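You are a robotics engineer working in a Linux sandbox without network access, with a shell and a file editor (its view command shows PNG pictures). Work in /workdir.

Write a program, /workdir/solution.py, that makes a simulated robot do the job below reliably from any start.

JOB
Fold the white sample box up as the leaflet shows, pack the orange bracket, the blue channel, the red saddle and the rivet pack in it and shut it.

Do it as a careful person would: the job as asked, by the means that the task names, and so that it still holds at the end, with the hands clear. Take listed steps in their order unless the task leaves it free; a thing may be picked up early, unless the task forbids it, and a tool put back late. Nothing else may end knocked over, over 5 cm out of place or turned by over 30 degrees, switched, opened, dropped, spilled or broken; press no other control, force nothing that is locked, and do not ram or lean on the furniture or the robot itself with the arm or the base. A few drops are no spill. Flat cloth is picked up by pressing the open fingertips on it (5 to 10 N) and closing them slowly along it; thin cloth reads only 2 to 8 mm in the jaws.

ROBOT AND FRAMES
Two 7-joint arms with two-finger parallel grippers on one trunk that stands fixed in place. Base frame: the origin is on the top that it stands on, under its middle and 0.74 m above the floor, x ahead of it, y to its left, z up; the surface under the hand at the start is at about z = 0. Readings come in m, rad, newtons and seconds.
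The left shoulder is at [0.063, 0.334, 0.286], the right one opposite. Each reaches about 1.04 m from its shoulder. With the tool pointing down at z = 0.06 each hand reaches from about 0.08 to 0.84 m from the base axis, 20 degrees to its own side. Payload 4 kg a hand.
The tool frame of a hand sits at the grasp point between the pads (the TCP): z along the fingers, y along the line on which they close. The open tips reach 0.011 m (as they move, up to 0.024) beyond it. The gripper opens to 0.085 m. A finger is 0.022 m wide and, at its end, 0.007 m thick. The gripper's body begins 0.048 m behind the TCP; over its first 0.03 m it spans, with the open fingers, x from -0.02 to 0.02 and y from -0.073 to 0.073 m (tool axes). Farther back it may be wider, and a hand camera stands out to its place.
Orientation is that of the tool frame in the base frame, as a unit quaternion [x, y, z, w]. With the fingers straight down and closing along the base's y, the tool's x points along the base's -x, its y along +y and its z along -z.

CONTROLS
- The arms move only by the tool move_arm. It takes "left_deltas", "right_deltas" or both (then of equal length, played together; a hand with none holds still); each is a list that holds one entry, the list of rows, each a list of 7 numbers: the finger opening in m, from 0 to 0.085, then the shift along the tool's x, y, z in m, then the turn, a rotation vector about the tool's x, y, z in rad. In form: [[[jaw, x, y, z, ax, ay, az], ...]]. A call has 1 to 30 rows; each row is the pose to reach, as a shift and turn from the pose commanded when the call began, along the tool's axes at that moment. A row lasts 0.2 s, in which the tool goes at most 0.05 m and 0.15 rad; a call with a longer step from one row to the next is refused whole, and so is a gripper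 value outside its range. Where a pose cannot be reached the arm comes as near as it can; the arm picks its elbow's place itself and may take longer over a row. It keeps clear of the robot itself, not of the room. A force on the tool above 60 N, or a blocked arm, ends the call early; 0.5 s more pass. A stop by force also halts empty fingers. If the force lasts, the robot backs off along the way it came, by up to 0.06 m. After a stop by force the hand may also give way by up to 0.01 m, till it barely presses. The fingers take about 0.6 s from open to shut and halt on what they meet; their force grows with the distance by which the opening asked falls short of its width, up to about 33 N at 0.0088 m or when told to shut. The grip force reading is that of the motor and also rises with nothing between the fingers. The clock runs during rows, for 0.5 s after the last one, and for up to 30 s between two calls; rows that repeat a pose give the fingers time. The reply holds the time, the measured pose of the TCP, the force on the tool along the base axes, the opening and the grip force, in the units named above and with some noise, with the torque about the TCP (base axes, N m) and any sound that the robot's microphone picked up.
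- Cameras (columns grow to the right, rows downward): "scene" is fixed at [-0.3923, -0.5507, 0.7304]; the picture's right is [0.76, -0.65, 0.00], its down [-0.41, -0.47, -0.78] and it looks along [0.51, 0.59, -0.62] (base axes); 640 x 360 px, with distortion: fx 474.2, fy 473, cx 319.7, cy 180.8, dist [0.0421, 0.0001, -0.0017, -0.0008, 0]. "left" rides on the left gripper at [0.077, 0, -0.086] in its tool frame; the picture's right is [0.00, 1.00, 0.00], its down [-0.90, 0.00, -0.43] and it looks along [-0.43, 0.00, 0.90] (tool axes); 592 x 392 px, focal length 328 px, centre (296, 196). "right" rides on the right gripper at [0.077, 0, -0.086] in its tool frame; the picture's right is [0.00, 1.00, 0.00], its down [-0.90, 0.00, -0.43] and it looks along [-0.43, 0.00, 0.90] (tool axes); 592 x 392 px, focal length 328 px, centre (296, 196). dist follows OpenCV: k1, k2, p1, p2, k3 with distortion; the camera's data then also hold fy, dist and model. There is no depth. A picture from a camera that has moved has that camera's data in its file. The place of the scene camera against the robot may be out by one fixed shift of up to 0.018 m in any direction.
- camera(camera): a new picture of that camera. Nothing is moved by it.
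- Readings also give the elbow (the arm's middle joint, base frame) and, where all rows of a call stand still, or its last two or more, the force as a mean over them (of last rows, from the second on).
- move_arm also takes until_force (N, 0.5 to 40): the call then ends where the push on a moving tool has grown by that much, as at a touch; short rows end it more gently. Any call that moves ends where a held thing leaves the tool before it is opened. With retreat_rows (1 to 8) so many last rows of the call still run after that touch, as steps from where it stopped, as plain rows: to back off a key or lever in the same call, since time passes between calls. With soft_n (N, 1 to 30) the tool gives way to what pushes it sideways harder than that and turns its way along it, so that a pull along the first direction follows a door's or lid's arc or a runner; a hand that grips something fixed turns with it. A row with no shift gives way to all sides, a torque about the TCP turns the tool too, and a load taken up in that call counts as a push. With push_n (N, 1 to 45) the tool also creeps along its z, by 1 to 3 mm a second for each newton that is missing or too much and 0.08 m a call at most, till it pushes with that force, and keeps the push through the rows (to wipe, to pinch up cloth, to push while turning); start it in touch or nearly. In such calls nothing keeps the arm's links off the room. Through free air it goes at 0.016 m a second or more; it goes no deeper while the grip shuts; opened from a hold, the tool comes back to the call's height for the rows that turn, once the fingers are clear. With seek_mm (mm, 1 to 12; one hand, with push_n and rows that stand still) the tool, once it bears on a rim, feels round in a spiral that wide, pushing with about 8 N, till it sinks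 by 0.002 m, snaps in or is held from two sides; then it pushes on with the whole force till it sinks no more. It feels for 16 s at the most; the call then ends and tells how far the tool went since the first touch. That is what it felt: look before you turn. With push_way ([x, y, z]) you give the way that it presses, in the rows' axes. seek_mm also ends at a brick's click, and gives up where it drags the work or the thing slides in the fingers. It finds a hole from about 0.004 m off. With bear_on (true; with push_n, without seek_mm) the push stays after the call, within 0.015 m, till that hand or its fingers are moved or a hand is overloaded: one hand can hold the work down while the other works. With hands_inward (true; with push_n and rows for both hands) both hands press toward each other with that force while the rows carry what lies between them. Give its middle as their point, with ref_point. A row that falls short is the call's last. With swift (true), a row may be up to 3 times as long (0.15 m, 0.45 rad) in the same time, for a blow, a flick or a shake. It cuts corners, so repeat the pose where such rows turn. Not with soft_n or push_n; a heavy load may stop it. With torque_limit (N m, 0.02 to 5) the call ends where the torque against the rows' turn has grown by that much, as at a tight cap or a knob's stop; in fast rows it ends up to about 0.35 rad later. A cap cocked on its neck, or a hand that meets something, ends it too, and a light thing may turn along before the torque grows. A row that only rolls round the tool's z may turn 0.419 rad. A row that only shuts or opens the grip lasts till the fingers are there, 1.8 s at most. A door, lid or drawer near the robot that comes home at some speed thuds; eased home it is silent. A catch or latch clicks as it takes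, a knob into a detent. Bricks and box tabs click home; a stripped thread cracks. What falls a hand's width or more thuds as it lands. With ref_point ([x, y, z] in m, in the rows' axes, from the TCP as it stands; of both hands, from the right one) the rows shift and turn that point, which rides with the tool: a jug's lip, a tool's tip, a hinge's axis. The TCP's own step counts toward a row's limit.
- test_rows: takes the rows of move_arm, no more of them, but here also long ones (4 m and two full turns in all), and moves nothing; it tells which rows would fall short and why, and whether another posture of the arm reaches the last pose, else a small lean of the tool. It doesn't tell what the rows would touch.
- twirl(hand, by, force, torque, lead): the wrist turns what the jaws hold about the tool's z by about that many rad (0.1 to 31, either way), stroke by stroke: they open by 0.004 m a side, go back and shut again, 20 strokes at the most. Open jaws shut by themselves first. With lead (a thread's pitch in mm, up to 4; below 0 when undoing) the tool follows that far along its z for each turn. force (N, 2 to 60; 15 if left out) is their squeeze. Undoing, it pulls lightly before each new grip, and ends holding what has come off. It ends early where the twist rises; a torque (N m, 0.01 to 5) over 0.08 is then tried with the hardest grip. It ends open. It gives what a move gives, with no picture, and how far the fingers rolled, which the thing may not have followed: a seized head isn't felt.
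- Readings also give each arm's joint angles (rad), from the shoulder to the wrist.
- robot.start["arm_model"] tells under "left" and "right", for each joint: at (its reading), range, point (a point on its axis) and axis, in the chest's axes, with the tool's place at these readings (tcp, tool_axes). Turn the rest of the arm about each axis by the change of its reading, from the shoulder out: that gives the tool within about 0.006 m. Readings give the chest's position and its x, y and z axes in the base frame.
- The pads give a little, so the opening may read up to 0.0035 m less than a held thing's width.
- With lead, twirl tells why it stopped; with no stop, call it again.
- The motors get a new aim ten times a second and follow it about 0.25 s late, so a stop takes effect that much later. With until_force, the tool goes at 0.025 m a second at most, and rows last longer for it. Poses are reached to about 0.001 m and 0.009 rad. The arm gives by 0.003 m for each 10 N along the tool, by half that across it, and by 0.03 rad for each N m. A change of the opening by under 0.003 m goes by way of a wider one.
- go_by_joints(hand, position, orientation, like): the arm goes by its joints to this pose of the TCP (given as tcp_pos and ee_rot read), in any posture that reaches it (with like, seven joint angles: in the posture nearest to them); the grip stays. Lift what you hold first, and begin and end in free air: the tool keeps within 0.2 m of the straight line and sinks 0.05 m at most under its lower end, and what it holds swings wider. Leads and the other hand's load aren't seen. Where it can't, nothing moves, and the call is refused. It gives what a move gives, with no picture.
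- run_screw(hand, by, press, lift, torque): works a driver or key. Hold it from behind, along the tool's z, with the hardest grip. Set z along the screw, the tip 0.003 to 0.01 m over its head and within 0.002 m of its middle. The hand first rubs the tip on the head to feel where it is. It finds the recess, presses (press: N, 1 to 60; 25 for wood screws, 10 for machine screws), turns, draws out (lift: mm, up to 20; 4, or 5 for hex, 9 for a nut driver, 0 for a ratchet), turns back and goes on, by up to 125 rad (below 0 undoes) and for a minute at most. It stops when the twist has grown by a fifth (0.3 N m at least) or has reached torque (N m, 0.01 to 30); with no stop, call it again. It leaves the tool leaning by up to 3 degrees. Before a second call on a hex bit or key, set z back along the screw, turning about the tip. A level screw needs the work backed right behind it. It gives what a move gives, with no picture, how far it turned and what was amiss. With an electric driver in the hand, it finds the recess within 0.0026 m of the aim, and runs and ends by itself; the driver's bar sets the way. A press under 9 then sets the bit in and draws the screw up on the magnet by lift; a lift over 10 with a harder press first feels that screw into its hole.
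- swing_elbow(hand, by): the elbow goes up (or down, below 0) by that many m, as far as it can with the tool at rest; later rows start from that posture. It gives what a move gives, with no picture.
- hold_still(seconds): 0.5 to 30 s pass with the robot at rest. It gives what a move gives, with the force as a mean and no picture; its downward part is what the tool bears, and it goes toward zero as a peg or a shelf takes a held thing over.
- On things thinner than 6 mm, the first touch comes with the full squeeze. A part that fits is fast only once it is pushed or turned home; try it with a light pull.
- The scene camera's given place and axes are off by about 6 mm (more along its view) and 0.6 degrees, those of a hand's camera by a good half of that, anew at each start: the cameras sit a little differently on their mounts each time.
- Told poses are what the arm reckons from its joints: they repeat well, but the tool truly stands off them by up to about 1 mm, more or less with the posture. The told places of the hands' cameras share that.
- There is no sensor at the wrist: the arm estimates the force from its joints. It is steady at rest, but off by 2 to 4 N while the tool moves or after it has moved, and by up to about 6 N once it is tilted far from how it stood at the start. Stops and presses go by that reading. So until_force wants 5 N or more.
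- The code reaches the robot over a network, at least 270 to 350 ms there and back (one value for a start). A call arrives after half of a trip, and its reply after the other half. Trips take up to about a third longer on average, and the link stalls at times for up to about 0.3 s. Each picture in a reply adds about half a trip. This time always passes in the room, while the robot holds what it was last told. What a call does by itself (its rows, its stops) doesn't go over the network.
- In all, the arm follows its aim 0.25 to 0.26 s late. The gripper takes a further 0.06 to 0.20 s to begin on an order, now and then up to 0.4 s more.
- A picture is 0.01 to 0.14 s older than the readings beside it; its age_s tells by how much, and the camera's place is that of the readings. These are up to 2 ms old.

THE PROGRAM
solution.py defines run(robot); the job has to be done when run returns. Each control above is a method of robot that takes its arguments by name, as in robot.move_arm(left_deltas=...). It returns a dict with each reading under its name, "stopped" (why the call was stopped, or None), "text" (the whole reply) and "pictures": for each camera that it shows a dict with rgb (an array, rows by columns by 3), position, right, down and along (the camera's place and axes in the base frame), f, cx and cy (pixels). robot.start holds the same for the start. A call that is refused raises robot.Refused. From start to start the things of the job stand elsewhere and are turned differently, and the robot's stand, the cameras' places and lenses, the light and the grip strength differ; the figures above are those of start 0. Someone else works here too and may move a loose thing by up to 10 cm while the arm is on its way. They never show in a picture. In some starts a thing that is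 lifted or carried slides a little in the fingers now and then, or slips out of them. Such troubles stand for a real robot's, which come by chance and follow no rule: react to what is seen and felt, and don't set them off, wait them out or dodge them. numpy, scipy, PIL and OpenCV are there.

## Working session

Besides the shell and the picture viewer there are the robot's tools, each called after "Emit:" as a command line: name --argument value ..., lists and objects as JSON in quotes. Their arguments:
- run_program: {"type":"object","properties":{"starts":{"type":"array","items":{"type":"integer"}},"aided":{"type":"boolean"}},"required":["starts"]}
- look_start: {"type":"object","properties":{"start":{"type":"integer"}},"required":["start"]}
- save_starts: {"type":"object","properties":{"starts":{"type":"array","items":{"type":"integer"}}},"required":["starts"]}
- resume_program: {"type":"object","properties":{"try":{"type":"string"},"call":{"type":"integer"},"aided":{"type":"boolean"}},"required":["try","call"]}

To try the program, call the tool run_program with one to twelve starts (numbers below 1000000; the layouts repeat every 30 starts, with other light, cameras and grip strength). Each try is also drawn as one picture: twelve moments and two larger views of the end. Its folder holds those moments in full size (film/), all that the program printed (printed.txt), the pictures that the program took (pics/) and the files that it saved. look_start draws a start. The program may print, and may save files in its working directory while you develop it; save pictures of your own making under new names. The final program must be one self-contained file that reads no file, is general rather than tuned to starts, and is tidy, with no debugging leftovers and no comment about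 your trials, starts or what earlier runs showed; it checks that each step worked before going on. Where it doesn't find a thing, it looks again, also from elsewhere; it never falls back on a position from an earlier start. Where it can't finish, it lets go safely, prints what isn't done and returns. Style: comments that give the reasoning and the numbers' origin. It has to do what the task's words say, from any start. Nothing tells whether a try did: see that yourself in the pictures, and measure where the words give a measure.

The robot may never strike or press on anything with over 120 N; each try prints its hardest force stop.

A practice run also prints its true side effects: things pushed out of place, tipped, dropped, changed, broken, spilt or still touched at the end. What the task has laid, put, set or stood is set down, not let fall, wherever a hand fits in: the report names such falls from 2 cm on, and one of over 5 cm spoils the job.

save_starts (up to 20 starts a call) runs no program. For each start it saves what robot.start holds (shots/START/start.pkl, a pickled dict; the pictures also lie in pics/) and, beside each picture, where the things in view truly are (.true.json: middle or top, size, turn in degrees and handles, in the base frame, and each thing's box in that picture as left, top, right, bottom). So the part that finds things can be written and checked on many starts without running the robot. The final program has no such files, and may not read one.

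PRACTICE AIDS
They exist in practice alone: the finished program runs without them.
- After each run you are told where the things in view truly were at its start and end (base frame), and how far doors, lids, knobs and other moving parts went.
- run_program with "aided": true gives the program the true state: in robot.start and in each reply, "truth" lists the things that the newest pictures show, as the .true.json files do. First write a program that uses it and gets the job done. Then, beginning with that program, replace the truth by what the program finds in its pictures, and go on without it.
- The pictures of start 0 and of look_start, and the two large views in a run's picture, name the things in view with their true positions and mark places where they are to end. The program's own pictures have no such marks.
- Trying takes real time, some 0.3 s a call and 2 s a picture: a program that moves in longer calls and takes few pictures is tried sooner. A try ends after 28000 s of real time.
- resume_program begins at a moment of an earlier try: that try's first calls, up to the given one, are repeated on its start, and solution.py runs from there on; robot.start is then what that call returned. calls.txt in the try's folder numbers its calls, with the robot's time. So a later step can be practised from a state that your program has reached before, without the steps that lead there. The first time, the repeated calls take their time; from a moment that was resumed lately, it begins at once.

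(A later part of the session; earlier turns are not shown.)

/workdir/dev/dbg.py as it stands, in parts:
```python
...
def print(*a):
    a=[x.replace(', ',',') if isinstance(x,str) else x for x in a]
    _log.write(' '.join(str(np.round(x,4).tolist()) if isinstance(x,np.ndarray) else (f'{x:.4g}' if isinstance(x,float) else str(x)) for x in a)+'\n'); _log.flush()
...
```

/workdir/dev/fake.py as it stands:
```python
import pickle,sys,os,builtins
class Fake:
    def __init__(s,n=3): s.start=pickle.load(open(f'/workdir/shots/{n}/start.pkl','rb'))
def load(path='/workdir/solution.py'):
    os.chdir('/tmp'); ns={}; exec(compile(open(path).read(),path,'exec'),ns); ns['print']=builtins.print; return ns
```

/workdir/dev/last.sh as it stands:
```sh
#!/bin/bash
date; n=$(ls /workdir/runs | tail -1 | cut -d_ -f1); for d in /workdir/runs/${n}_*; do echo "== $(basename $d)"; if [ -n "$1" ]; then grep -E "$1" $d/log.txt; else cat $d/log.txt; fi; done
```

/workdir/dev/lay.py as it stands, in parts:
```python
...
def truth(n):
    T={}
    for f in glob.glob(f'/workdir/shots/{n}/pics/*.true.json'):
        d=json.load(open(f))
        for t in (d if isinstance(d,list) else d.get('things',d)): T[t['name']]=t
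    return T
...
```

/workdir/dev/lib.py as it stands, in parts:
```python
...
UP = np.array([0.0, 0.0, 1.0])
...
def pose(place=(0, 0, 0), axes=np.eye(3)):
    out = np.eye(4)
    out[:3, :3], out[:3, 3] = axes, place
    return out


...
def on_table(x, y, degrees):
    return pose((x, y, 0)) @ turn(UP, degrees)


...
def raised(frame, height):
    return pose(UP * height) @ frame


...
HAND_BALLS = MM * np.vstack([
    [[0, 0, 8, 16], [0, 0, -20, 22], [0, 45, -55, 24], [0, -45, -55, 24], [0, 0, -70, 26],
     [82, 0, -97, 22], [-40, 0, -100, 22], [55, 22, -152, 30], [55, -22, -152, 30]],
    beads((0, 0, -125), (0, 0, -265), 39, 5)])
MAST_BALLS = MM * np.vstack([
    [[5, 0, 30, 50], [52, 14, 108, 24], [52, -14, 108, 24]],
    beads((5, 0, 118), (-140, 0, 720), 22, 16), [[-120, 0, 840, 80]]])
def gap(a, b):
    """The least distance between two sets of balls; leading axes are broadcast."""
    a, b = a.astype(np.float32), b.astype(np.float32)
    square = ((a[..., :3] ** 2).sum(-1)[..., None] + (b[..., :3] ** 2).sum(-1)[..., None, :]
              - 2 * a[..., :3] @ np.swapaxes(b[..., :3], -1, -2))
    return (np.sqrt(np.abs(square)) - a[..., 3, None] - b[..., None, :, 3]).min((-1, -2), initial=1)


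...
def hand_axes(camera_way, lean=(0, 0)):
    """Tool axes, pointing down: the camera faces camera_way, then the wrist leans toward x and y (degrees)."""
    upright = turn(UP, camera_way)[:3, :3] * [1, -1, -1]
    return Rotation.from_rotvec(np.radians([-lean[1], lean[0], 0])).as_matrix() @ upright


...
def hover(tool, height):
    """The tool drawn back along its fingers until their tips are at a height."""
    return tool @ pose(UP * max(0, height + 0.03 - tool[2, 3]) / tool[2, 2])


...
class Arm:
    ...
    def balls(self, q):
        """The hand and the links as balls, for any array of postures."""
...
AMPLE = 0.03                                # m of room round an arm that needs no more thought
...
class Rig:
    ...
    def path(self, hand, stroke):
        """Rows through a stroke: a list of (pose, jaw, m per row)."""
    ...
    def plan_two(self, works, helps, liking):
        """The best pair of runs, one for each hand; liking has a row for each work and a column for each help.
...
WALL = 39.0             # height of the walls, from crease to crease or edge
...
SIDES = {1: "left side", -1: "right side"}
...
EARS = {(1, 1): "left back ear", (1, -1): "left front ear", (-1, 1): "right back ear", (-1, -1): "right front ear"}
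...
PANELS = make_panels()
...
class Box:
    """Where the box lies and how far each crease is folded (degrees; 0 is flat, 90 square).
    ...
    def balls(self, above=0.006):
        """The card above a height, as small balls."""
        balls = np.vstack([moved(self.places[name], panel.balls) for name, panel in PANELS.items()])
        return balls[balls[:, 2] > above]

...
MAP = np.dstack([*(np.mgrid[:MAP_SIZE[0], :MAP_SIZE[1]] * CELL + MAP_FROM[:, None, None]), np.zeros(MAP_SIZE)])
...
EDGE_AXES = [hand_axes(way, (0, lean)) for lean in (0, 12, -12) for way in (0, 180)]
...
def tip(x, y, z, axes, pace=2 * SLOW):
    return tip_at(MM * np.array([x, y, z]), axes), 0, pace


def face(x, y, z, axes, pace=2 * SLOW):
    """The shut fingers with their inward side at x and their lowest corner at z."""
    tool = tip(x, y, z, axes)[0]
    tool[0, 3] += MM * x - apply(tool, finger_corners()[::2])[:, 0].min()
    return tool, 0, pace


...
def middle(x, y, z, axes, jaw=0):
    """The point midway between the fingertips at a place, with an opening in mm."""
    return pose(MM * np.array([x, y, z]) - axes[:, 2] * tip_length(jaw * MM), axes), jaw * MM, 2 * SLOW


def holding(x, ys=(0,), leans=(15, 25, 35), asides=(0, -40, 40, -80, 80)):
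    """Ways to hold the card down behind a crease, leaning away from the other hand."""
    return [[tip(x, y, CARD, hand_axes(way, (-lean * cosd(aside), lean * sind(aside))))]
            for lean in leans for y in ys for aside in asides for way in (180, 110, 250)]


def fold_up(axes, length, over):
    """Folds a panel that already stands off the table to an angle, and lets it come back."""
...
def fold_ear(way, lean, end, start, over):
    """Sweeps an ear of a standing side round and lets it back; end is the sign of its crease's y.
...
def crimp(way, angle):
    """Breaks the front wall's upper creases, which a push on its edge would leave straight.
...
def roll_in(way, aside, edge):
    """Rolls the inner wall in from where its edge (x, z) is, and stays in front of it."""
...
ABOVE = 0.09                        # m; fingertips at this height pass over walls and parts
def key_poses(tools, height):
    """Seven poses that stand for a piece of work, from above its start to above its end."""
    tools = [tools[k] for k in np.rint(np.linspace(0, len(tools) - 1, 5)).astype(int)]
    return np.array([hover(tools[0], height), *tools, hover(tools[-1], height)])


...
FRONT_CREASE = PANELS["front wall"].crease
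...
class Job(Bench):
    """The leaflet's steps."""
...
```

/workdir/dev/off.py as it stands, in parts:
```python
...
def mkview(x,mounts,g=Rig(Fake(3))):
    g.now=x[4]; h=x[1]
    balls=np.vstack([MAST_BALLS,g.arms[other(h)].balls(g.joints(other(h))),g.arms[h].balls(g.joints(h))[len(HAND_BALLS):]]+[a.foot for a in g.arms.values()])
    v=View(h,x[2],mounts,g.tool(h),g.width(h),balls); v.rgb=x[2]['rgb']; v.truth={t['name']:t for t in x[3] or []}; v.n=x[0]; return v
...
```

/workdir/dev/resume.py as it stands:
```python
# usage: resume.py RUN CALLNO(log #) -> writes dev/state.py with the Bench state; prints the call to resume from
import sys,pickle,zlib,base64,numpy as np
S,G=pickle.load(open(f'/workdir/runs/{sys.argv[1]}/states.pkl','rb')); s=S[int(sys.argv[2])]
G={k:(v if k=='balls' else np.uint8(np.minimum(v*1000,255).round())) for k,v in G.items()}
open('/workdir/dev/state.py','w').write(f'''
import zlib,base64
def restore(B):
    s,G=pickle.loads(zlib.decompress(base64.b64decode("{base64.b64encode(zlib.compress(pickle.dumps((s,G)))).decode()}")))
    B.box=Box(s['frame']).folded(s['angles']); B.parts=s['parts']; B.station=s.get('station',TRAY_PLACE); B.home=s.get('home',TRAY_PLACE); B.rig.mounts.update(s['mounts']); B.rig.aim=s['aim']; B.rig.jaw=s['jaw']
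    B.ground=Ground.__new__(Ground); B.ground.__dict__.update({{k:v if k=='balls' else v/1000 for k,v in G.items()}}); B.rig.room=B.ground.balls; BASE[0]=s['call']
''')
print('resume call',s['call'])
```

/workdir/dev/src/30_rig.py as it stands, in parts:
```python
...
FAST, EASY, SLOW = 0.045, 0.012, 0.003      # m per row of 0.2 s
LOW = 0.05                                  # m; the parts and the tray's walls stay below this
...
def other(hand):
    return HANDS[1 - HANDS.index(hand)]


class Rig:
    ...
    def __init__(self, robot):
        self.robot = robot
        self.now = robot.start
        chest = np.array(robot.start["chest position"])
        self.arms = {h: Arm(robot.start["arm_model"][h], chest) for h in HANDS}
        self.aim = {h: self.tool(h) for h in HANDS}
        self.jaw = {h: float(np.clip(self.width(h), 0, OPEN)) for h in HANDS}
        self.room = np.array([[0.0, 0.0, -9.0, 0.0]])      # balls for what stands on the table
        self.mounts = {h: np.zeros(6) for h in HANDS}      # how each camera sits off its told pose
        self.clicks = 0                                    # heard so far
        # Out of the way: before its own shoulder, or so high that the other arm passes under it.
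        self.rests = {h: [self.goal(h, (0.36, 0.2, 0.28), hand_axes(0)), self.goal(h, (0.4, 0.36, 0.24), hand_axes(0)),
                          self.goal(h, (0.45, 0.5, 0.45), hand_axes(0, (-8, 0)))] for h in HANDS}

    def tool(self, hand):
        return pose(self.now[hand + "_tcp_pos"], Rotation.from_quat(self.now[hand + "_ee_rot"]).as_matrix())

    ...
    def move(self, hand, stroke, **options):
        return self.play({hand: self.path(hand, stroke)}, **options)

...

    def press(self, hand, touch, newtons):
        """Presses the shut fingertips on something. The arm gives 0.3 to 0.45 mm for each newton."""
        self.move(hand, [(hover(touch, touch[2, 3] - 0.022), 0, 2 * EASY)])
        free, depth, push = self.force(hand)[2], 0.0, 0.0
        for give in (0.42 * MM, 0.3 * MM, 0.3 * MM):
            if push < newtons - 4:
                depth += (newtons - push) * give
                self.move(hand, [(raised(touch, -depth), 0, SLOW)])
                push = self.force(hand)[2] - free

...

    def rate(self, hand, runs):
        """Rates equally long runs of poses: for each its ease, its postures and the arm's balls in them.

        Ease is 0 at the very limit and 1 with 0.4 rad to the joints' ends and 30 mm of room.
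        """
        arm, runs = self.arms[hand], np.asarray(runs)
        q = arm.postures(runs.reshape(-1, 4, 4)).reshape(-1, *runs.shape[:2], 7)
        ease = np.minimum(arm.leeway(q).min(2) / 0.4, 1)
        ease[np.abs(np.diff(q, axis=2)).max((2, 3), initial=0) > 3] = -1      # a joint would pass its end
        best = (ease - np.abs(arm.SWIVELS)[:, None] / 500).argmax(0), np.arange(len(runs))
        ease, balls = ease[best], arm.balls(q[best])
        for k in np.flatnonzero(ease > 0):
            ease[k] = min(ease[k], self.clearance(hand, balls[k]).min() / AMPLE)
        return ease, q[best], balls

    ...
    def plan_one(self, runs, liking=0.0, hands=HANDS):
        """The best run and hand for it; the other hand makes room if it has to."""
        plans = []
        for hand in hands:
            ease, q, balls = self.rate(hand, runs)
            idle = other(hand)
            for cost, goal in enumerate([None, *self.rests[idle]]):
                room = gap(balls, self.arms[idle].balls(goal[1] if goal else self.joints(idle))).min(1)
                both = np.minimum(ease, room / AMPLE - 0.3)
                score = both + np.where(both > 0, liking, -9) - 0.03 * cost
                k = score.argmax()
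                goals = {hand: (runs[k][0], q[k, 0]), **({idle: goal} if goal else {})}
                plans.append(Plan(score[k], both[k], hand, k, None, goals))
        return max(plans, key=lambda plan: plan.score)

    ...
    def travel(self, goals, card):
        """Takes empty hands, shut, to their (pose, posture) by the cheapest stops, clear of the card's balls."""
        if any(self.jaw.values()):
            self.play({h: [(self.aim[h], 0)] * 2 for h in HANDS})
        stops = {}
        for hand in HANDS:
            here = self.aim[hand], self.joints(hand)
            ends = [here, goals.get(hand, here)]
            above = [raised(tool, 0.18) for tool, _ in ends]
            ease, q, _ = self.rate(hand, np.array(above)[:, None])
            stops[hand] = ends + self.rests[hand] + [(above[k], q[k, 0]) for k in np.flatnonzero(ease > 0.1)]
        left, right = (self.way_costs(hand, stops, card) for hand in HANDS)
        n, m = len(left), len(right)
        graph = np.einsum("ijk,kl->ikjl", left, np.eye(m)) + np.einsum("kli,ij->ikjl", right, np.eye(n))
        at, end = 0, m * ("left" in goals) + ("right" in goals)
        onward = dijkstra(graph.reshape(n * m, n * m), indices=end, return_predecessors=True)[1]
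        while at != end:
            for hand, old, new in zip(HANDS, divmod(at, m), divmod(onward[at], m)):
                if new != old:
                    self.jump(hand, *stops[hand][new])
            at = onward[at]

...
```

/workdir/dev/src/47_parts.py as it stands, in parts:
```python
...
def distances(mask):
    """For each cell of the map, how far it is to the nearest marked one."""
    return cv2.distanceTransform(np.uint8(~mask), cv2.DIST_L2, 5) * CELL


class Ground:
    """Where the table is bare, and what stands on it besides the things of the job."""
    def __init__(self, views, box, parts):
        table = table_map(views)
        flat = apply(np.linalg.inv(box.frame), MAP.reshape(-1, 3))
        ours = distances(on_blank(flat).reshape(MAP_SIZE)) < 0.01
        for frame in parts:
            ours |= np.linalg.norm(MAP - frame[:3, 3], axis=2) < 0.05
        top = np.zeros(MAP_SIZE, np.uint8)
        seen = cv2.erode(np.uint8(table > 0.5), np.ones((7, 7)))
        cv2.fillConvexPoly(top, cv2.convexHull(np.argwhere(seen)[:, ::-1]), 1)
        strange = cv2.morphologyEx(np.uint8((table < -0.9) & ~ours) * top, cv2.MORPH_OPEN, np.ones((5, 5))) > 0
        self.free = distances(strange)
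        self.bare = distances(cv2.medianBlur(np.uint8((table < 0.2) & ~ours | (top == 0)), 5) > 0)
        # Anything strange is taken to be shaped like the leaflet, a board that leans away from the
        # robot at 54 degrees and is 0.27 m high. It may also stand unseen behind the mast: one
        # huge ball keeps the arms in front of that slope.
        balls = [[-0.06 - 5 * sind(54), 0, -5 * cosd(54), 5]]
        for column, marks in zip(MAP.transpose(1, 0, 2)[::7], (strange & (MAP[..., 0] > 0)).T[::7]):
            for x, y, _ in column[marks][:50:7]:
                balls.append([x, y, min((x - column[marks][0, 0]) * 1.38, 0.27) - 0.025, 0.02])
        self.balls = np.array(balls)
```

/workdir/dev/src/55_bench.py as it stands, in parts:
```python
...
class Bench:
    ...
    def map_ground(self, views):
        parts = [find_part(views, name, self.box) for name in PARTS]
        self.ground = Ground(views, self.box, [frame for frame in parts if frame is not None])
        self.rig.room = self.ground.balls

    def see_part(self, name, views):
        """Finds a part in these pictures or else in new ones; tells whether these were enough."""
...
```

Emit:
resume_program --try "066_start1" --call 215 --aided true

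```text
start 1: the program ran to its end; ended at 651 s after 29 calls; force stops 0; side effects: pk box back is still touched; picture: runs/070_start1/film.png
truly, at the start (base frame, m): white sample box middle [0.209, -0.003, 0.002], turned 103.0 degrees; orange bracket middle [0.211, -0.195, 0.014], turned 158.0 degrees; white sample box inside top [0.208, -0.003, 0.003], turned 103.0 degrees; blue channel middle [0.173, -0.286, 0.012], turned 67.0 degrees; red saddle middle [0.079, 0.242, 0.012], turned 128.0 degrees; rivet pack middle [0.002, -0.183, 0.012], turned -165.0 degrees; white sample box inner wall middle [0.33, 0.025, 0.002], turned to 0.0 degrees (shut 90.0, open 0.0); white sample box wall top middle [0.309, 0.02, 0.002], turned to -0.0 degrees (shut 90.0, open 0.0); white sample box front wall middle [0.286, 0.015, 0.002], turned to -0.0 degrees (shut 90.0, open 0.0); white sample box left front ear middle [0.313, -0.098, 0.002], turned to 0.0 degrees (shut 90.0, open 0.0); white sample box right front ear middle [0.262, 0.128, 0.002], turned to 0.0 degrees (shut 90.0, open 0.0); white sample box left side middle [0.235, -0.116, 0.002], turned to 0.0 degrees (shut 90.0, open 0.0); white sample box right side middle [0.184, 0.111, 0.002], turned to 0.0 degrees (shut 90.0, open 0.0); white sample box back wall middle [0.133, -0.02, 0.002], turned to -0.0 degrees (shut 90.0, open 0.0); white sample box left back ear middle [0.159, -0.133, 0.002], turned to 0.0 degrees (shut 90.0, open 0.0); white sample box right back ear middle [0.108, 0.093, 0.002], turned to 0.0 degrees (shut 90.0, open 0.0)
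truly, at the end (base frame, m): white sample box middle [0.222, 0.0, 0.002], turned 93.0 degrees; orange bracket middle [0.244, -0.349, 0.014], turned 157.0 degrees; white sample box inside top [0.22, 0.0, 0.003], turned 93.0 degrees; blue channel middle [0.173, -0.286, 0.012], turned 67.0 degrees; red saddle middle [0.181, 0.292, 0.012], turned 128.0 degrees; rivet pack middle [0.277, -0.252, 0.012], turned -96.0 degrees; white sample box back wall middle [0.144, -0.004, 0.002], turned to 0.0 degrees (shut 90.0, open 0.0); white sample box front wall middle [0.293, 0.005, 0.017], turned to 52.3 degrees (shut 90.0, open 0.0); white sample box inner wall middle [0.293, 0.005, 0.051], turned to 74.3 degrees (shut 90.0, open 0.0); white sample box wall top middle [0.306, 0.005, 0.036], turned to 14.3 degrees (shut 90.0, open 0.0); white sample box left back ear middle [0.171, -0.079, 0.023], turned to 88.9 degrees (shut 90.0, open 0.0); white sample box right front ear middle [0.274, 0.078, 0.023], turned to 88.5 degrees (shut 90.0, open 0.0); white sample box left front ear middle [0.284, -0.071, 0.024], turned to 85.0 degrees (shut 90.0, open 0.0); white sample box lid middle [0.07, -0.008, 0.002], turned to -0.0 degrees (shut 90.0, open 0.0); white sample box right back ear middle [0.162, 0.073, 0.023], turned to 90.9 degrees (shut 90.0, open 0.0); white sample box right side middle [0.216, 0.099, 0.021], turned to 84.0 degrees (shut 90.0, open 0.0)
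truly, parts that move: white sample box inner wall turns from 90 (shut) to 0 (open) degrees: 0 at the start, 0 to 127.3 on the way, 74.3 at the end; white sample box wall top turns from 90 (shut) to 0 (open) degrees: -0 at the start, -0 to 35.8 on the way, 14.3 at the end; white sample box front wall turns from 90 (shut) to 0 (open) degrees: -0 at the start, -0 to 90.6 on the way, 52.3 at the end; white sample box left front ear turns from 90 (shut) to 0 (open) degrees: 0 at the start, 0 to 89.8 on the way, 85 at the end; white sample box right front ear turns from 90 (shut) to 0 (open) degrees: 0 at the start, 0 to 89.8 on the way, 88.5 at the end; white sample box left side turns from 90 (shut) to 0 (open) degrees: 0 at the start, 0 to 83.2 on the way, 83.2 at the end; white sample box right side turns from 90 (shut) to 0 (open) degrees: 0 at the start, 0 to 86.2 on the way, 84 at the end; white sample box back wall turns from 90 (shut) to 0 (open) degrees: -0 at the start, -0 to 0.3 on the way, 0 at the end
```

```bash
cd /workdir; dev/last.sh
```

```text
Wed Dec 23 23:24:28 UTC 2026
== 070_start1
39
  (209)  FW=88 WT=15 IW=112 [-0.0, -0.0, 1.0] l e[2.5,2.4,-2.5] F[7,-2,27] r e[0.5,-0.0,2.2] F[0,-1,4]
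[1.684, 0.899, 0.028, 1.747, 0.461, 1.07, -0.147] [1.131, 0.559, 0.058, 2.089, -0.061, 0.494, -0.969] 0.024959095
  (212)  FW=89 WT=14 IW=120 [-0.0, -0.0, 1.0] l e[2.4,2.4,-2.5] F[7,-2,28] r e[1.5,-0.3,2.4] F[2,-1,6]
[1.684, 0.899, 0.028, 1.747, 0.461, 1.07, -0.147] [1.18, 0.565, 0.089, 2.11, -0.04, 0.45, -1.007] 0.021067634
  (215)  FW=90 WT=15 IW=124 [-0.0, -0.0, 1.0] l e[2.4,2.4,-2.5] F[7,-2,28] r e[1.9,-0.3,3.3] F[2,1,8]
[1.682, 0.899, 0.028, 1.747, 0.461, 1.07, -0.147] [1.236, 0.572, 0.127, 2.131, -0.019, 0.408, -1.049] 0.016441792
  (218)  FW=90 WT=20 IW=126 [-0.0, -0.0, 1.0] l e[2.2,2.4,-2.5] F[7,-2,28] r e[4.0,-0.2,3.6] F[6,3,10]
[1.682, 0.899, 0.028, 1.747, 0.461, 1.07, -0.147] [1.283, 0.579, 0.164, 2.147, -0.002, 0.377, -1.08] 0.014876045
  (221)  FW=91 WT=28 IW=126 [-0.0, -0.0, 1.0] l e[2.1,2.3,-2.6] F[6,-1,27] r e[4.8,-0.4,3.7] F[9,1,8]
[1.682, 0.899, 0.03, 1.747, 0.461, 1.07, -0.147] [1.297, 0.586, 0.154, 2.162, 0.11, 0.337, -1.206] 0.014582321
  (224)  FW=91 WT=36 IW=126 [-1.0, -0.0, 1.0] l e[1.6,2.2,-2.6] F[6,0,27] r e[5.1,-0.6,2.5] F[8,1,7]
[1.682, 0.899, 0.03, 1.747, 0.461, 1.07, -0.147] [1.279, 0.595, 0.12, 2.168, 0.223, 0.323, -1.33] 0.014851928
   [227 move_arm] stopped in row 1 (left hand): the arm was blocked (arm near the other arm); the commanded pose is now the measured one
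Broke off a try: stopped in row 1 (left hand): the arm was blocked (arm near the other arm); the commanded pose is now the measured one
  (227)  FW=52 WT=14 IW=74 [-13.0, 0.0, 2.0] l e[1.4,2.7,-1.9] F[2,-1,4] r e[0.0,0.0,0.0] F[-1,0,1]
[1.684, 0.899, 0.03, 1.747, 0.463, 1.073, -0.148] [1.279, 0.599, 0.124, 2.168, 0.223, 0.319, -1.33] 0.016151987
  (230)  FW=52 WT=14 IW=74 [-13.0, 0.0, 2.0] l e[1.3,2.8,-1.8] F[2,-1,4] r e[0.3,0.0,0.6] F[0,1,0]
[1.682, 0.897, 0.03, 1.747, 0.463, 1.072, -0.147] [1.285, 0.611, 0.148, 2.166, 0.239, 0.297, -1.33] 0.022471707
  (233)  FW=52 WT=14 IW=74 [-13.0, 0.0, 2.0] l e[1.3,2.8,-1.8] F[2,-1,4] r e[0.0,-0.0,0.5] F[0,0,1]
[1.682, 0.897, 0.03, 1.747, 0.463, 1.072, -0.148] [1.138, 0.614, 0.023, 2.124, 0.192, 0.365, -1.236] 0.027605586
  (236)  FW=52 WT=14 IW=74 [-13.0, 0.0, 2.0] l e[1.3,2.8,-1.8] F[2,-1,4] r e[-0.4,-0.1,0.7] F[-1,1,-1]
[1.682, 0.897, 0.03, 1.747, 0.463, 1.072, -0.148] [0.997, 0.632, -0.094, 2.077, 0.14, 0.44, -1.134] 0.03030137
```

```bash
cd /workdir; cat v/plan1.py | head -30; python3 - <<'E'
import sys; sys.path.insert(0,'dev')
from lay import truth
for n in range(30):
    T=truth(n); print(n,*[(k[:3],[round(v*1000) for v in T[k]['centre'][:2]]) for k in ('orange bracket','blue channel','red saddle','rivet pack') if k in T])
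E
```

```text
import sys; sys.path.insert(0,'/workdir/dev')
from off import *
from lay import truth
def bench(n):
    B=Bench(Fake(n)); b=BP[str(n)]; B.box=Box(on_table(b[0],b[1],np.degrees(b[2]))); T=truth(n)
    for name in PARTS:
        if name in T: B.parts[name]=on_table(*T[name]['centre'][:2],T[name]['yaw']+90*('red' in name))
    if os.path.exists(f'/workdir/runs/057_start{n}/pics.pkl') and n not in (13,25):
        V=views_of(f'057_start{n}'); B.map_ground(V)
        for name in PARTS: B.parts.setdefault(name,find_part(V,name))
    else:
        import lib
        m=np.where((np.abs(MAP[...,1])<0.48)&(MAP[...,0]>-0.07)&(MAP[...,0]<(0.64 if abs(b[2])<1 else 0.33)),1.,-1.)
        if abs(b[2])<1:
            L=apply(np.linalg.inv(on_table(*T['leaflet']['centre'][:2],T['leaflet']['yaw'])),MAP); m[(np.abs(L[...,0])<.21)&(np.abs(L[...,1])<.105)]=-1
        for y in(-.33,.33): m[np.linalg.norm(MAP-[.06,y,0],axis=2)<.065]=0
        old=lib.table_map; lib.table_map=lambda v:m; B.ground=Ground([],B.box,B.parts.values()); lib.table_map=old; B.rig.room=B.ground.balls
    return B
if __name__=='__main__':
  for n in range(30):
    B=bench(n); out=[]
    def mp(name,goals,h):
        c=B.plan_part(name,goals,h)
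        out.append(f"{name[:3]}:"+(f"{c[0].hand[0]}{c[0].ease:.1f} w{c[3]*1000:.0f} l{np.degrees(np.arccos(-c[1][1][2,2]*.99999)):.0f}>{c[2][0,3]:.2f},{c[2][1,3]:.2f}" if c else f'NO{len(goals)}'))
        if c: B.parts[name]=c[2]
        return bool(c)
    B.move_part=mp; t=time.time(); S=on_table(.21,0,180)
    try: B.clear_way(B.route(S)+[S@MIDDLE@turn(UP,a)@np.linalg.inv(MIDDLE) for a in range(0,360,15)])
    except Trouble as e: out.append('FAIL')
    print(n,*[o.split('>')[0] for o in out if '1.0' not in o],end=' |')
0 ('ora', [4, 170]) ('blu', [179, 88]) ('red', [191, -323]) ('riv', [395, 46])
1 ('ora', [211, -195]) ('blu', [173, -286]) ('red', [79, 242]) ('riv', [2, -183])
2 ('ora', [210, 190]) ('blu', [113, 235]) ('red', [57, -198]) ('riv', [313, 190])
3 ('ora', [185, -377]) ('blu', [55, -240]) ('red', [157, 201]) ('riv', [337, -237])
4 ('ora', [217, -155]) ('blu', [217, -222]) ('red', [286, 363]) ('riv', [10, -175])
5 ('ora', [4, 186]) ('blu', [308, 236]) ('red', [158, -336])
6 ('ora', [210, 118]) ('blu', [415, 136]) ('red', [178, -413]) ('riv', [294, 77])
7 ('ora', [262, -269]) ('blu', [195, -258]) ('red', [128, 177]) ('riv', [333, -336])
8 ('ora', [319, 161]) ('blu', [314, 245]) ('riv', [272, 76])
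9 ('ora', [124, -210]) ('blu', [163, -113]) ('red', [218, 394]) ('riv', [43, -95])
10 ('blu', [276, 199]) ('red', [118, -228]) ('riv', [298, 352])
11 ('ora', [193, 386]) ('blu', [98, 212]) ('red', [84, -225]) ('riv', [194, 218])
12 ('ora', [193, -174]) ('blu', [102, -129]) ('red', [208, 344]) ('riv', [28, -234])
13 ('ora', [198, 414]) ('blu', [366, 438]) ('red', [110, -24]) ('riv', [183, 541])
14 ('ora', [138, -246]) ('blu', [228, -128]) ('red', [190, 306]) ('riv', [53, -118])
15 ('ora', [415, 139]) ('red', [176, -368]) ('riv', [211, 147])
16 ('ora', [282, -323]) ('blu', [252, -218]) ('red', [82, 204]) ('riv', [20, -232])
17 ('ora', [153, -82]) ('blu', [186, -197]) ('red', [250, 316]) ('riv', [17, -187])
18 ('ora', [10, -220]) ('blu', [140, -89]) ('red', [268, 445]) ('riv', [22, -108])
19 ('ora', [188, 302]) ('blu', [191, 194]) ('red', [208, -191]) ('riv', [3, 233])
20 ('ora', [421, 341]) ('blu', [257, 285]) ('red', [142, -194]) ('riv', [253, 367])
21 ('ora', [187, -194]) ('blu', [103, -145]) ('red', [210, 373]) ('riv', [9, -140])
22 ('ora', [85, 202]) ('blu', [266, 200]) ('red', [186, -341]) ('riv', [173, 94])
23 ('ora', [200, 221]) ('blu', [39, 178]) ('red', [-3, -202]) ('riv', [330, 161])
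24 ('ora', [356, 232]) ('blu', [170, 259]) ('red', [139, -240]) ('riv', [63, 207])
25 ('ora', [357, 292]) ('blu', [230, 394]) ('red', [89, -187]) ('riv', [222, 293])
26 ('ora', [140, -120]) ('blu', [35, -215]) ('red', [264, 354]) ('riv', [19, -102])
27 ('ora', [105, 249]) ('blu', [212, 181]) ('red', [171, -338]) ('riv', [177, 108])
28 ('ora', [172, -196]) ('blu', [194, -77]) ('red', [155, 316]) ('riv', [65, -177])
29 ('ora', [278, -88]) ('blu', [120, -190]) ('red', [208, 313]) ('riv', [124, -78])
```

```bash
cd /workdir; cp -r dev/src dev/src_066; python3 - <<'E'
import re
def sub(f,a,b):
    s=open(f).read(); assert s.count(a)==1,(f,a,s.count(a)); open(f,'w').write(s.replace(a,b))
R='dev/src/30_rig.py'
sub(R,'''        self.mounts = {h''','''        self.walls = np.array([[-0.25, -0.9], [0.65, 0.9]])    # their x and y; in x as near as they ever are
        self.mounts = {h''')
sub(R,"(0.45, 0.5, 0.45)","(0.47, 0.42, 0.45)")
s=open(R).read()
a=s.index("    def press("); b=s.index("    def rate(")
s=s[:a]+'''    def press(self, hand, touch, give):
        """Presses the shut fingertips straight down until the arm gives way by so much: 0.3 to 0.4 mm a newton.

        Beyond 12 mm the robot takes a hand for blocked as soon as the other one comes near.
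        """
        self.move(hand, [(hover(touch, touch[2, 3] - 0.022), 0, 2 * EASY), (raised(touch, -give), 0, SLOW)])
        self.move(hand, [(pose(self.tool(hand)[:3, 3] - give * UP, touch[:3, :3]), 0, SLOW)])

    def clearance(self, hand, balls):
        """The room between an arm and the mast, the arms' feet, what stands around and the walls."""
        fixed = np.vstack([MAST_BALLS, self.arms[other(hand)].foot, self.room])
        walls = np.minimum(balls[..., :2] - self.walls[0], self.walls[1] - balls[..., :2]) - balls[..., 3:]
        return np.min([gap(balls, fixed), gap(balls[..., :len(HAND_BALLS), :], self.arms[hand].foot), walls.min((-1, -2))], 0)

    def at_work(self, hand):
        return self.aim[hand][2, 3] < LOW

'''+s[b:]
open(R,'w').write(s)
sub(R,"enumerate([None, *self.rests[idle]]):","enumerate([None] if self.at_work(idle) else [None, *self.rests[idle]]):")
sub(R,'''            stops[hand] = ends + self.rests[hand] + [(above[k], q[k, 0]) for k in np.flatnonzero(ease > 0.1)]
''','''            detours = self.rests[hand] + [(above[k], q[k, 0]) for k in np.flatnonzero(ease > 0.1)]
            stops[hand] = ends if self.at_work(hand) else ends + detours
''')
P='dev/src/47_parts.py'
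sub(P,'''        self.free = distances(strange)
''','''        self.ends = MAP[top > 0][:, 1].min(), MAP[top > 0][:, 1].max()
        self.free = distances(strange)
''')
sub('dev/src/55_bench.py','''        self.rig.room = self.ground.balls
''','''        self.rig.room = self.ground.balls
        self.rig.walls[:, 1] = np.add(self.ground.ends, (-0.135, 0.135))      # one stands 0.14 m beside the table
''')
sub('dev/resume.py',"G={k:(v if k=='balls' else np.uint8(np.minimum(v*1000,255).round()))","G={k:(v if k in('balls','ends') else np.uint8((np.minimum(v,.255)*1000).round()))")
sub('dev/resume.py',"v if k=='balls' else v/1000","v if k in('balls','ends') else v/1000")
sub('dev/resume.py',"BASE[0]=s['call']","BASE[0]=s['call']; B.rig.walls[:,1]=np.add(G.get('ends',(-.5,.5)),(-.135,.135))")
E
cat > dev/sub.py <<'E'
import glob
def sub(f,a,b):
    f=f if '/' in f else glob.glob(f'/workdir/dev/src/{f}*')[0]
    s=open(f).read(); assert s.count(a)==1,(f,a,s.count(a)); open(f,'w').write(s.replace(a,b))
def swap(f,a,b,new):
    "replace from a up to (not including) b"
    f=f if '/' in f else glob.glob(f'/workdir/dev/src/{f}*')[0]
    s=open(f).read(); i=s.index(a); j=s.index(b,i+1); open(f,'w').write(s[:i]+new+s[j:])
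E
cat > v/ends.py <<'E'
import sys; sys.path.insert(0,'/workdir/dev')
from off import *
from lay import truth
for run in sys.argv[1:]:
    run=os.path.basename(run); n=int(run.split('start')[1])%30
    S,G=pickle.load(open(f'/workdir/runs/{run}/states.pkl','rb')); s=S[min(S)]
    P=pickle.load(open(f'/workdir/runs/{run}/pics.pkl','rb'))[:4]
    V=[mkview(x,s['mounts']) for x in P]; T={}
    for x in pickle.load(open(f'/workdir/runs/{run}/pics.pkl','rb')): T.update({t['name']:t for t in x[3] or []})
    g=Ground(V,Box(s['frame']),s['parts'].values()); print(run,np.round(g.ends,3),T.get('duct tape',{}).get('centre'))
E
python3 v/ends.py runs/066_*
```

```text
066_start0 [-0.7    0.476] [0.54, 0.37, 0.024]
066_start1 [-0.576  0.596] None
066_start12 [-0.524  0.644] None
066_start13 [-0.396  0.696] None
066_start15 [-0.7    0.476] [0.54, 0.37, 0.024]
066_start19 [-0.596  0.572] [0.54, 0.47, 0.024]
066_start2 [-0.596  0.576] None
066_start21 [-0.472  0.696] None
066_start28 [-0.472  0.696] [-0.24, -0.37, 0.024]
066_start5 [-0.596  0.576] [0.54, 0.47, 0.024]
066_start6 [-0.7    0.472] [0.54, 0.37, 0.024]
066_start9 [-0.476  0.696] None
```

```bash
cd /workdir; cat > v/roll6.py <<'E'
import sys; sys.path.insert(0,'/workdir/dev')
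from off import *
def job(run):
    n=int(run.split('start')[1])%30
    S,G=pickle.load(open(f'/workdir/runs/{run}/states.pkl','rb')); B=Job(Fake(n)); B.ground=Ground.__new__(Ground); B.ground.__dict__.update(G); B.rig.room=B.ground.balls
    B.rig.walls[:,1]=(-.53,.53); B.S=S; return B
if __name__=='__main__':
  B=job(sys.argv[1]); g=B.rig
  options = [(way, aside) for aside in (0, 6, -6) for way in (0, 180)]
  works=np.array([key_poses([r[0] for r in roll_in(*o,(42,66))],.11) for o in options]); H=holding(-102, leans=(30, 38)); helps=np.array([key_poses([r[0] for r in s],.11) for s in H])
  for hd in (180,160,135,112,90):
   for x in (.19,.21,.23,.25):
    out=[]
    for y in (-.06,0,.06):
      F=on_table(x,y,hd)@FRONT_CREASE
      p=g.plan_two(F@works,F@helps,np.zeros((len(works),len(helps))))
      hand=p.hand; helper=other(hand); side=np.sign(g.arms[helper].shoulder@F[:3,1])
      r=[]
      for side in (side,-side):
        ax=hand_axes(options[p.work][0],(0,-6*side)); e,q,wb=g.rate(hand,[F@np.array([tip(-24,-20*side,0,ax)[0],tip(-10,-22*side,40,ax)[0]])])
        pin=[hand_axes(c*side,(0,l*side)) for l in (24,16,30) for c in (90,-90)]
        e2,q2,b2=g.rate(helper,np.array([key_poses([F@middle(-6,60*side,15,a,36)[0]],.12) for a in pin]))
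        room=np.minimum(gap(b2,wb[0,0]).min(1),gap(b2,wb[0,1]).min(1)); r.append(min(e[0],np.minimum(e2,room/AMPLE).max()))
      out.append(f'{hand[0]}{p.ease:.2f} w{p.work} h{p.help:2d} /{r[0]:5.2f} {r[1]:5.2f}')
    print(hd,x,' | '.join(out))
E
python3 v/roll6.py 066_start5
```

```text
180 0.19 r0.67 w2 h 3 / 0.55 -1.44 | l-0.12 w4 h 7 /-0.00 -1.49 | l0.67 w4 h 6 / 0.55 -1.44
180 0.21 r0.64 w2 h 3 / 0.57 -1.39 | r0.25 w2 h 5 / 0.08 -1.44 | l0.65 w4 h 6 / 0.57 -1.39
180 0.23 r0.81 w2 h18 / 0.95 -1.34 | l0.56 w4 h22 / 0.55 -1.23 | l0.81 w0 h21 / 0.95 -1.34
180 0.25 r0.39 w2 h19 / 0.95 -1.78 | r0.58 w2 h20 / 0.69 -1.46 | l0.85 w0 h21 / 0.95 -1.78
160 0.19 l0.16 w2 h 7 /-1.00 -1.43 | l0.30 w0 h 6 /-0.82 -1.75 | l-0.12 w0 h 9 /-0.00 -1.85
160 0.21 l0.47 w2 h22 /-1.00 -1.50 | l0.24 w2 h 7 /-0.42 -1.79 | l0.13 w2 h 0 /-0.00 -1.78
160 0.23 r0.25 w2 h 5 / 0.95 -1.57 | r0.32 w4 h 1 / 0.95 -1.80 | l0.32 w4 h 1 / 0.04 -2.08
160 0.25 r0.25 w2 h 5 / 0.95 -1.32 | r0.32 w4 h 1 / 0.90 -1.81 | l0.32 w4 h 1 / 0.41 -2.14
135 0.19 r0.31 w4 h27 /-0.06 -1.70 | r0.14 w0 h27 / 0.14 -0.70 | r0.02 w0 h18 / 0.95  0.01
135 0.21 r0.31 w4 h27 / 0.26 -2.13 | l0.77 w2 h15 /-1.00  0.25 | r0.16 w4 h27 / 0.61 -0.43
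135 0.23 r0.31 w4 h27 / 0.55 -2.28 | l0.77 w2 h15 /-0.87  0.13 | r0.31 w4 h27 / 0.50 -0.88
135 0.25 r0.31 w4 h27 / 0.18 -2.02 | r0.31 w4 h27 / 0.13 -1.63 | l0.59 w2 h 3 /-0.00 -0.22
112 0.19 r0.31 w0 h 6 /-0.09  0.32 | r0.31 w4 h27 /-0.44  0.55 | r0.31 w4 h27 /-0.79 -0.02
112 0.21 r0.31 w0 h 6 / 0.17  0.72 | l0.67 w2 h 3 /-0.39  0.55 | r0.31 w4 h27 / 0.46 -0.08
112 0.23 r0.76 w0 h21 / 0.18  0.62 | l0.67 w2 h 3 /-0.28  0.15 | r0.31 w4 h27 / 0.13  0.13
112 0.25 r0.88 w0 h21 / 0.13  0.44 | r0.58 w4 h 6 / 0.13  0.95 | l0.63 w2 h 3 / 0.36  0.13
90 0.19 l-0.45 w2 h19 / 0.87 -0.17 | r0.51 w2 h21 / 0.81 -0.29 | r0.88 w0 h21 / 0.51 -0.87
90 0.21 r-0.01 w2 h 7 / 0.38  0.15 | r0.57 w2 h21 / 0.55 -0.15 | r1.00 w4 h21 / 0.55 -0.56
90 0.23 r0.49 w2 h21 / 0.25  0.55 | r0.65 w0 h21 / 0.25 -0.21 | r1.00 w4 h21 / 0.26 -0.56
90 0.25 r0.57 w2 h21 / 0.13  0.55 | r0.88 w0 h21 / 0.13 -0.00 | r1.00 w4 h21 / 0.13 -0.22
```

```bash
cd /workdir; cat > v/st6.py <<'E'
exec(open('/workdir/v/roll6.py').read().split("if __name__")[0])
B=job(sys.argv[1]); g=B.rig
def K(S,h): return np.array([key_poses([r[0] for r in s],h) for s in S])
eo=[(way, np.array(lean)) for lean in ((0, 0), (0, -9), (0, 9), (-6, -9), (-6, 9)) for way in (0, 180, 30, -30, 150, 210)]
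T=[(PANELS[n].crease,K([fold_up(a,WALL,151) for a in EDGE_AXES],ABOVE),K(holding(-110),ABOVE)) for n in SIDES.values()]
T+=[(PANELS[SIDES[s]].crease,K([fold_ear(*o,-s*e,-38,159) for o in eo],ABOVE),K(holding(-120,(0,25,-25)),ABOVE)) for (s,e) in EARS]
ro=[(way, aside) for aside in (0, 6, -6) for way in (0, 180)]
L=82.5
T+=[(FRONT_CREASE,K([[face(L+6,0,15,a),face(60,0,40,a),face(19,0,69,a),face(0,0,72,a),face(70,0,60,a)] for a in EDGE_AXES],.11),K(holding(-98),.11)),(FRONT_CREASE,K([crimp(w,46) for w in (90,-90)],.11),K(holding(-98),.11)),(FRONT_CREASE,K([roll_in(*o,(42,66)) for o in ro],.11),K(holding(-102,leans=(30,38)),.11))]
for x,y,hd in eval(sys.argv[2]):
    F=on_table(x,y,hd); print(x,y,hd,' '.join('%s%5.2f'%(p.hand[0],p.ease) for c,w,h in T for p in [g.plan_two(F@c@w,F@c@h,np.zeros((len(w),len(h))))]),flush=True)
E
(python3 v/st6.py 066_start5 "[(x,y,180) for x in (.21,.23) for y in (0,.03,.06,.09,.12)]" > /tmp/a.txt &  python3 v/st6.py 066_start9 "[(x,y,180) for x in (.21,.23) for y in (0,.03,.06,.09,.12)]" > /tmp/b.txt; wait); cat /tmp/a.txt; echo; cat /tmp/b.txt
```

```text
0.21 0 180 r 0.71 l 0.71 r 0.44 r 1.00 l 0.44 l 1.00 l 0.50 r 0.57 r 0.25
0.21 0.03 180 r 0.71 l 0.71 r 0.43 r 1.00 r-0.19 l 1.00 l 0.51 l 0.72 l 0.29
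0.21 0.06 180 r 0.99 l 0.31 r 0.31 r 1.00 r-0.19 l 1.00 l 0.40 l 1.00 l 0.65
0.21 0.09 180 r 1.00 r 0.34 r 0.49 r 0.99 r 0.05 l 1.00 l 0.41 l 1.00 l 0.49
0.21 0.12 180 r 1.00 r 0.20 r 0.46 r 1.00 r-0.01 l 0.86 l 0.42 l 1.00 l 0.06
0.23 0 180 r 0.71 l 0.71 r 0.84 r 1.00 l 0.85 l 1.00 l-0.09 r 0.85 l 0.56
0.23 0.03 180 r 0.95 l 0.71 r 1.00 r 1.00 l 0.16 l 1.00 l-0.08 l 1.00 l 0.58
0.23 0.06 180 r 1.00 l 0.79 r 0.77 r 1.00 r-0.19 l 1.00 l-0.17 l 1.00 l 0.81
0.23 0.09 180 r 1.00 l 0.50 r 0.94 r 1.00 r-0.19 l 1.00 l-0.15 l 1.00 l 0.31
0.23 0.12 180 r 1.00 l 0.22 r 1.00 r 1.00 r-0.49 l 1.00 l-0.13 l 1.00 l 0.15

0.21 0 180 r 0.71 l 0.71 r 0.44 r 1.00 l 0.44 l 1.00 l 0.85 r 0.57 r 0.25
0.21 0.03 180 r 0.71 l 0.71 r 0.43 r 1.00 r-0.19 l 1.00 l 0.98 l 0.72 l 0.29
0.21 0.06 180 r 0.99 l 0.31 r 0.31 r 1.00 r-0.19 l 1.00 l 1.00 l 1.00 l 0.65
0.21 0.09 180 r 1.00 r 0.34 r 0.49 r 0.99 r 0.05 l 1.00 l 1.00 l 1.00 l 0.49
0.21 0.12 180 r 1.00 r 0.20 r 0.46 r 1.00 r-0.01 l 0.86 l 1.00 l 1.00 l 0.06
0.23 0 180 r 0.71 l 0.71 r 0.83 r 1.00 l 0.85 l 1.00 l 1.00 r 0.85 l 0.57
0.23 0.03 180 r 0.95 l 0.71 r 1.00 r 1.00 l 0.16 l 1.00 l 1.00 l 1.00 l 0.58
0.23 0.06 180 r 1.00 l 0.79 r 0.77 r 1.00 r-0.19 l 1.00 l 1.00 l 1.00 l 0.82
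0.23 0.09 180 r 1.00 l 0.49 r 1.00 r 1.00 r-0.19 l 1.00 l 1.00 l 1.00 l 0.31
0.23 0.12 180 r 1.00 l 0.22 r 1.00 r 1.00 r-0.49 l 1.00 l 1.00 l 1.00 l 0.15
```

```bash
cd /workdir; for n in 0 5 6 9 12 13 15 19 21 28; do echo == $n; grep -B1 " n2 e" runs/066_start$n/log2.txt | grep -E " n1[0-9] " | cut -c1-90; done
```

```text
== 0
#293 t887 r n15 e[-2.7, -0.5, -0.3] F[-3.7, 1.5, -0.1] other F[-1.0, 2.3, 26.8] split[-0.6
== 5
#282 t828 r n15 e[-3.6, -0.2, 0.5] F[-4.3, 1.4, 3.9] other F[1.2, 0.2, 27.4] split[-0.2 -1
#543 t1439 l n17 e[-0.5, 0.3, 1.0] F[3.0, -3.0, 5.6] other F[-2.4, -1.0, 22.0] split[ 0.5 
#576 t1508 l n17 e[-0.3, 0.6, 0.3] F[-0.2, -1.3, 0.2] other F[-2.3, -0.8, 15.4] split[ 0.3
== 6
#260 t742 r n15 e[-2.6, -0.7, -0.3] F[-3.0, 0.0, 1.0] other F[0.5, 1.1, 27.0] split[-0.9  
== 9
#231 t679 r n15 e[-3.0, 0.2, -0.4] F[-2.8, 0.8, 4.0] other F[-0.9, 0.5, 22.8] split[-1.5  
== 12
#215 t664 l n15 e[-2.7, 0.2, -0.6] F[-2.8, -1.9, -0.8] other F[-0.3, -0.8, 27.2] split[ 0.
== 13
#279 t828 r n15 e[-3.2, -0.7, -0.3] F[-3.0, 0.0, 3.2] other F[0.8, 0.2, 26.4] split[-0.4  
#304 t898 r n12 e[-0.3, 0.2, -0.1] F[-0.4, -0.2, 1.5] other F[-5.8, -0.7, 28.1] split[-0.2
#333 t995 r n13 e[-0.1, 0.0, -0.5] F[0.9, -0.2, 1.4] other F[-5.4, 0.7, 27.9] split[-0.3  
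#362 t1092 r n13 e[-0.2, 0.2, -0.1] F[-0.9, 0.8, 1.1] other F[-5.9, -0.5, 27.5] split[-0.2
#390 t1186 r n13 e[0.3, 0.5, -0.1] F[-1.9, 0.8, 1.6] other F[-7.1, -0.7, 24.8] split[0. 1.
#431 t1296 r n13 e[-0.2, 0.5, 0.2] F[-1.7, 1.1, 1.8] other F[-5.2, 1.1, 26.5] split[-0.3  
#460 t1384 l n13 e[-0.5, -0.3, -0.2] F[1.7, -1.6, 1.7] other F[-5.4, 0.2, 30.8] split[ 0.3
== 15
#336 t960 l n15 e[-2.7, 0.3, 0.6] F[-2.1, -2.3, 2.3] other F[-3.2, 4.6, 31.1] split[0.2 0.
#360 t1051 r n12 e[0.7, 0.3, -0.0] F[0.2, 2.0, 0.3] other F[-2.9, 1.0, 26.8] split[ 0.2 -0
== 19
#301 t940 r n15 e[-3.1, -0.0, -0.2] F[-3.6, 0.4, 2.0] other F[2.4, 1.8, 25.4] split[-0.6  
== 21
#214 t648 r n15 e[-2.6, -0.6, -0.2] F[-2.3, 0.7, 1.6] other F[-2.7, -0.5, 28.0] split[-0.3
== 28
#224 t684 l n15 e[-2.7, 0.6, -0.1] F[-4.5, 0.1, 1.6] other F[1.3, -0.4, 20.5] split[-0.6  
```

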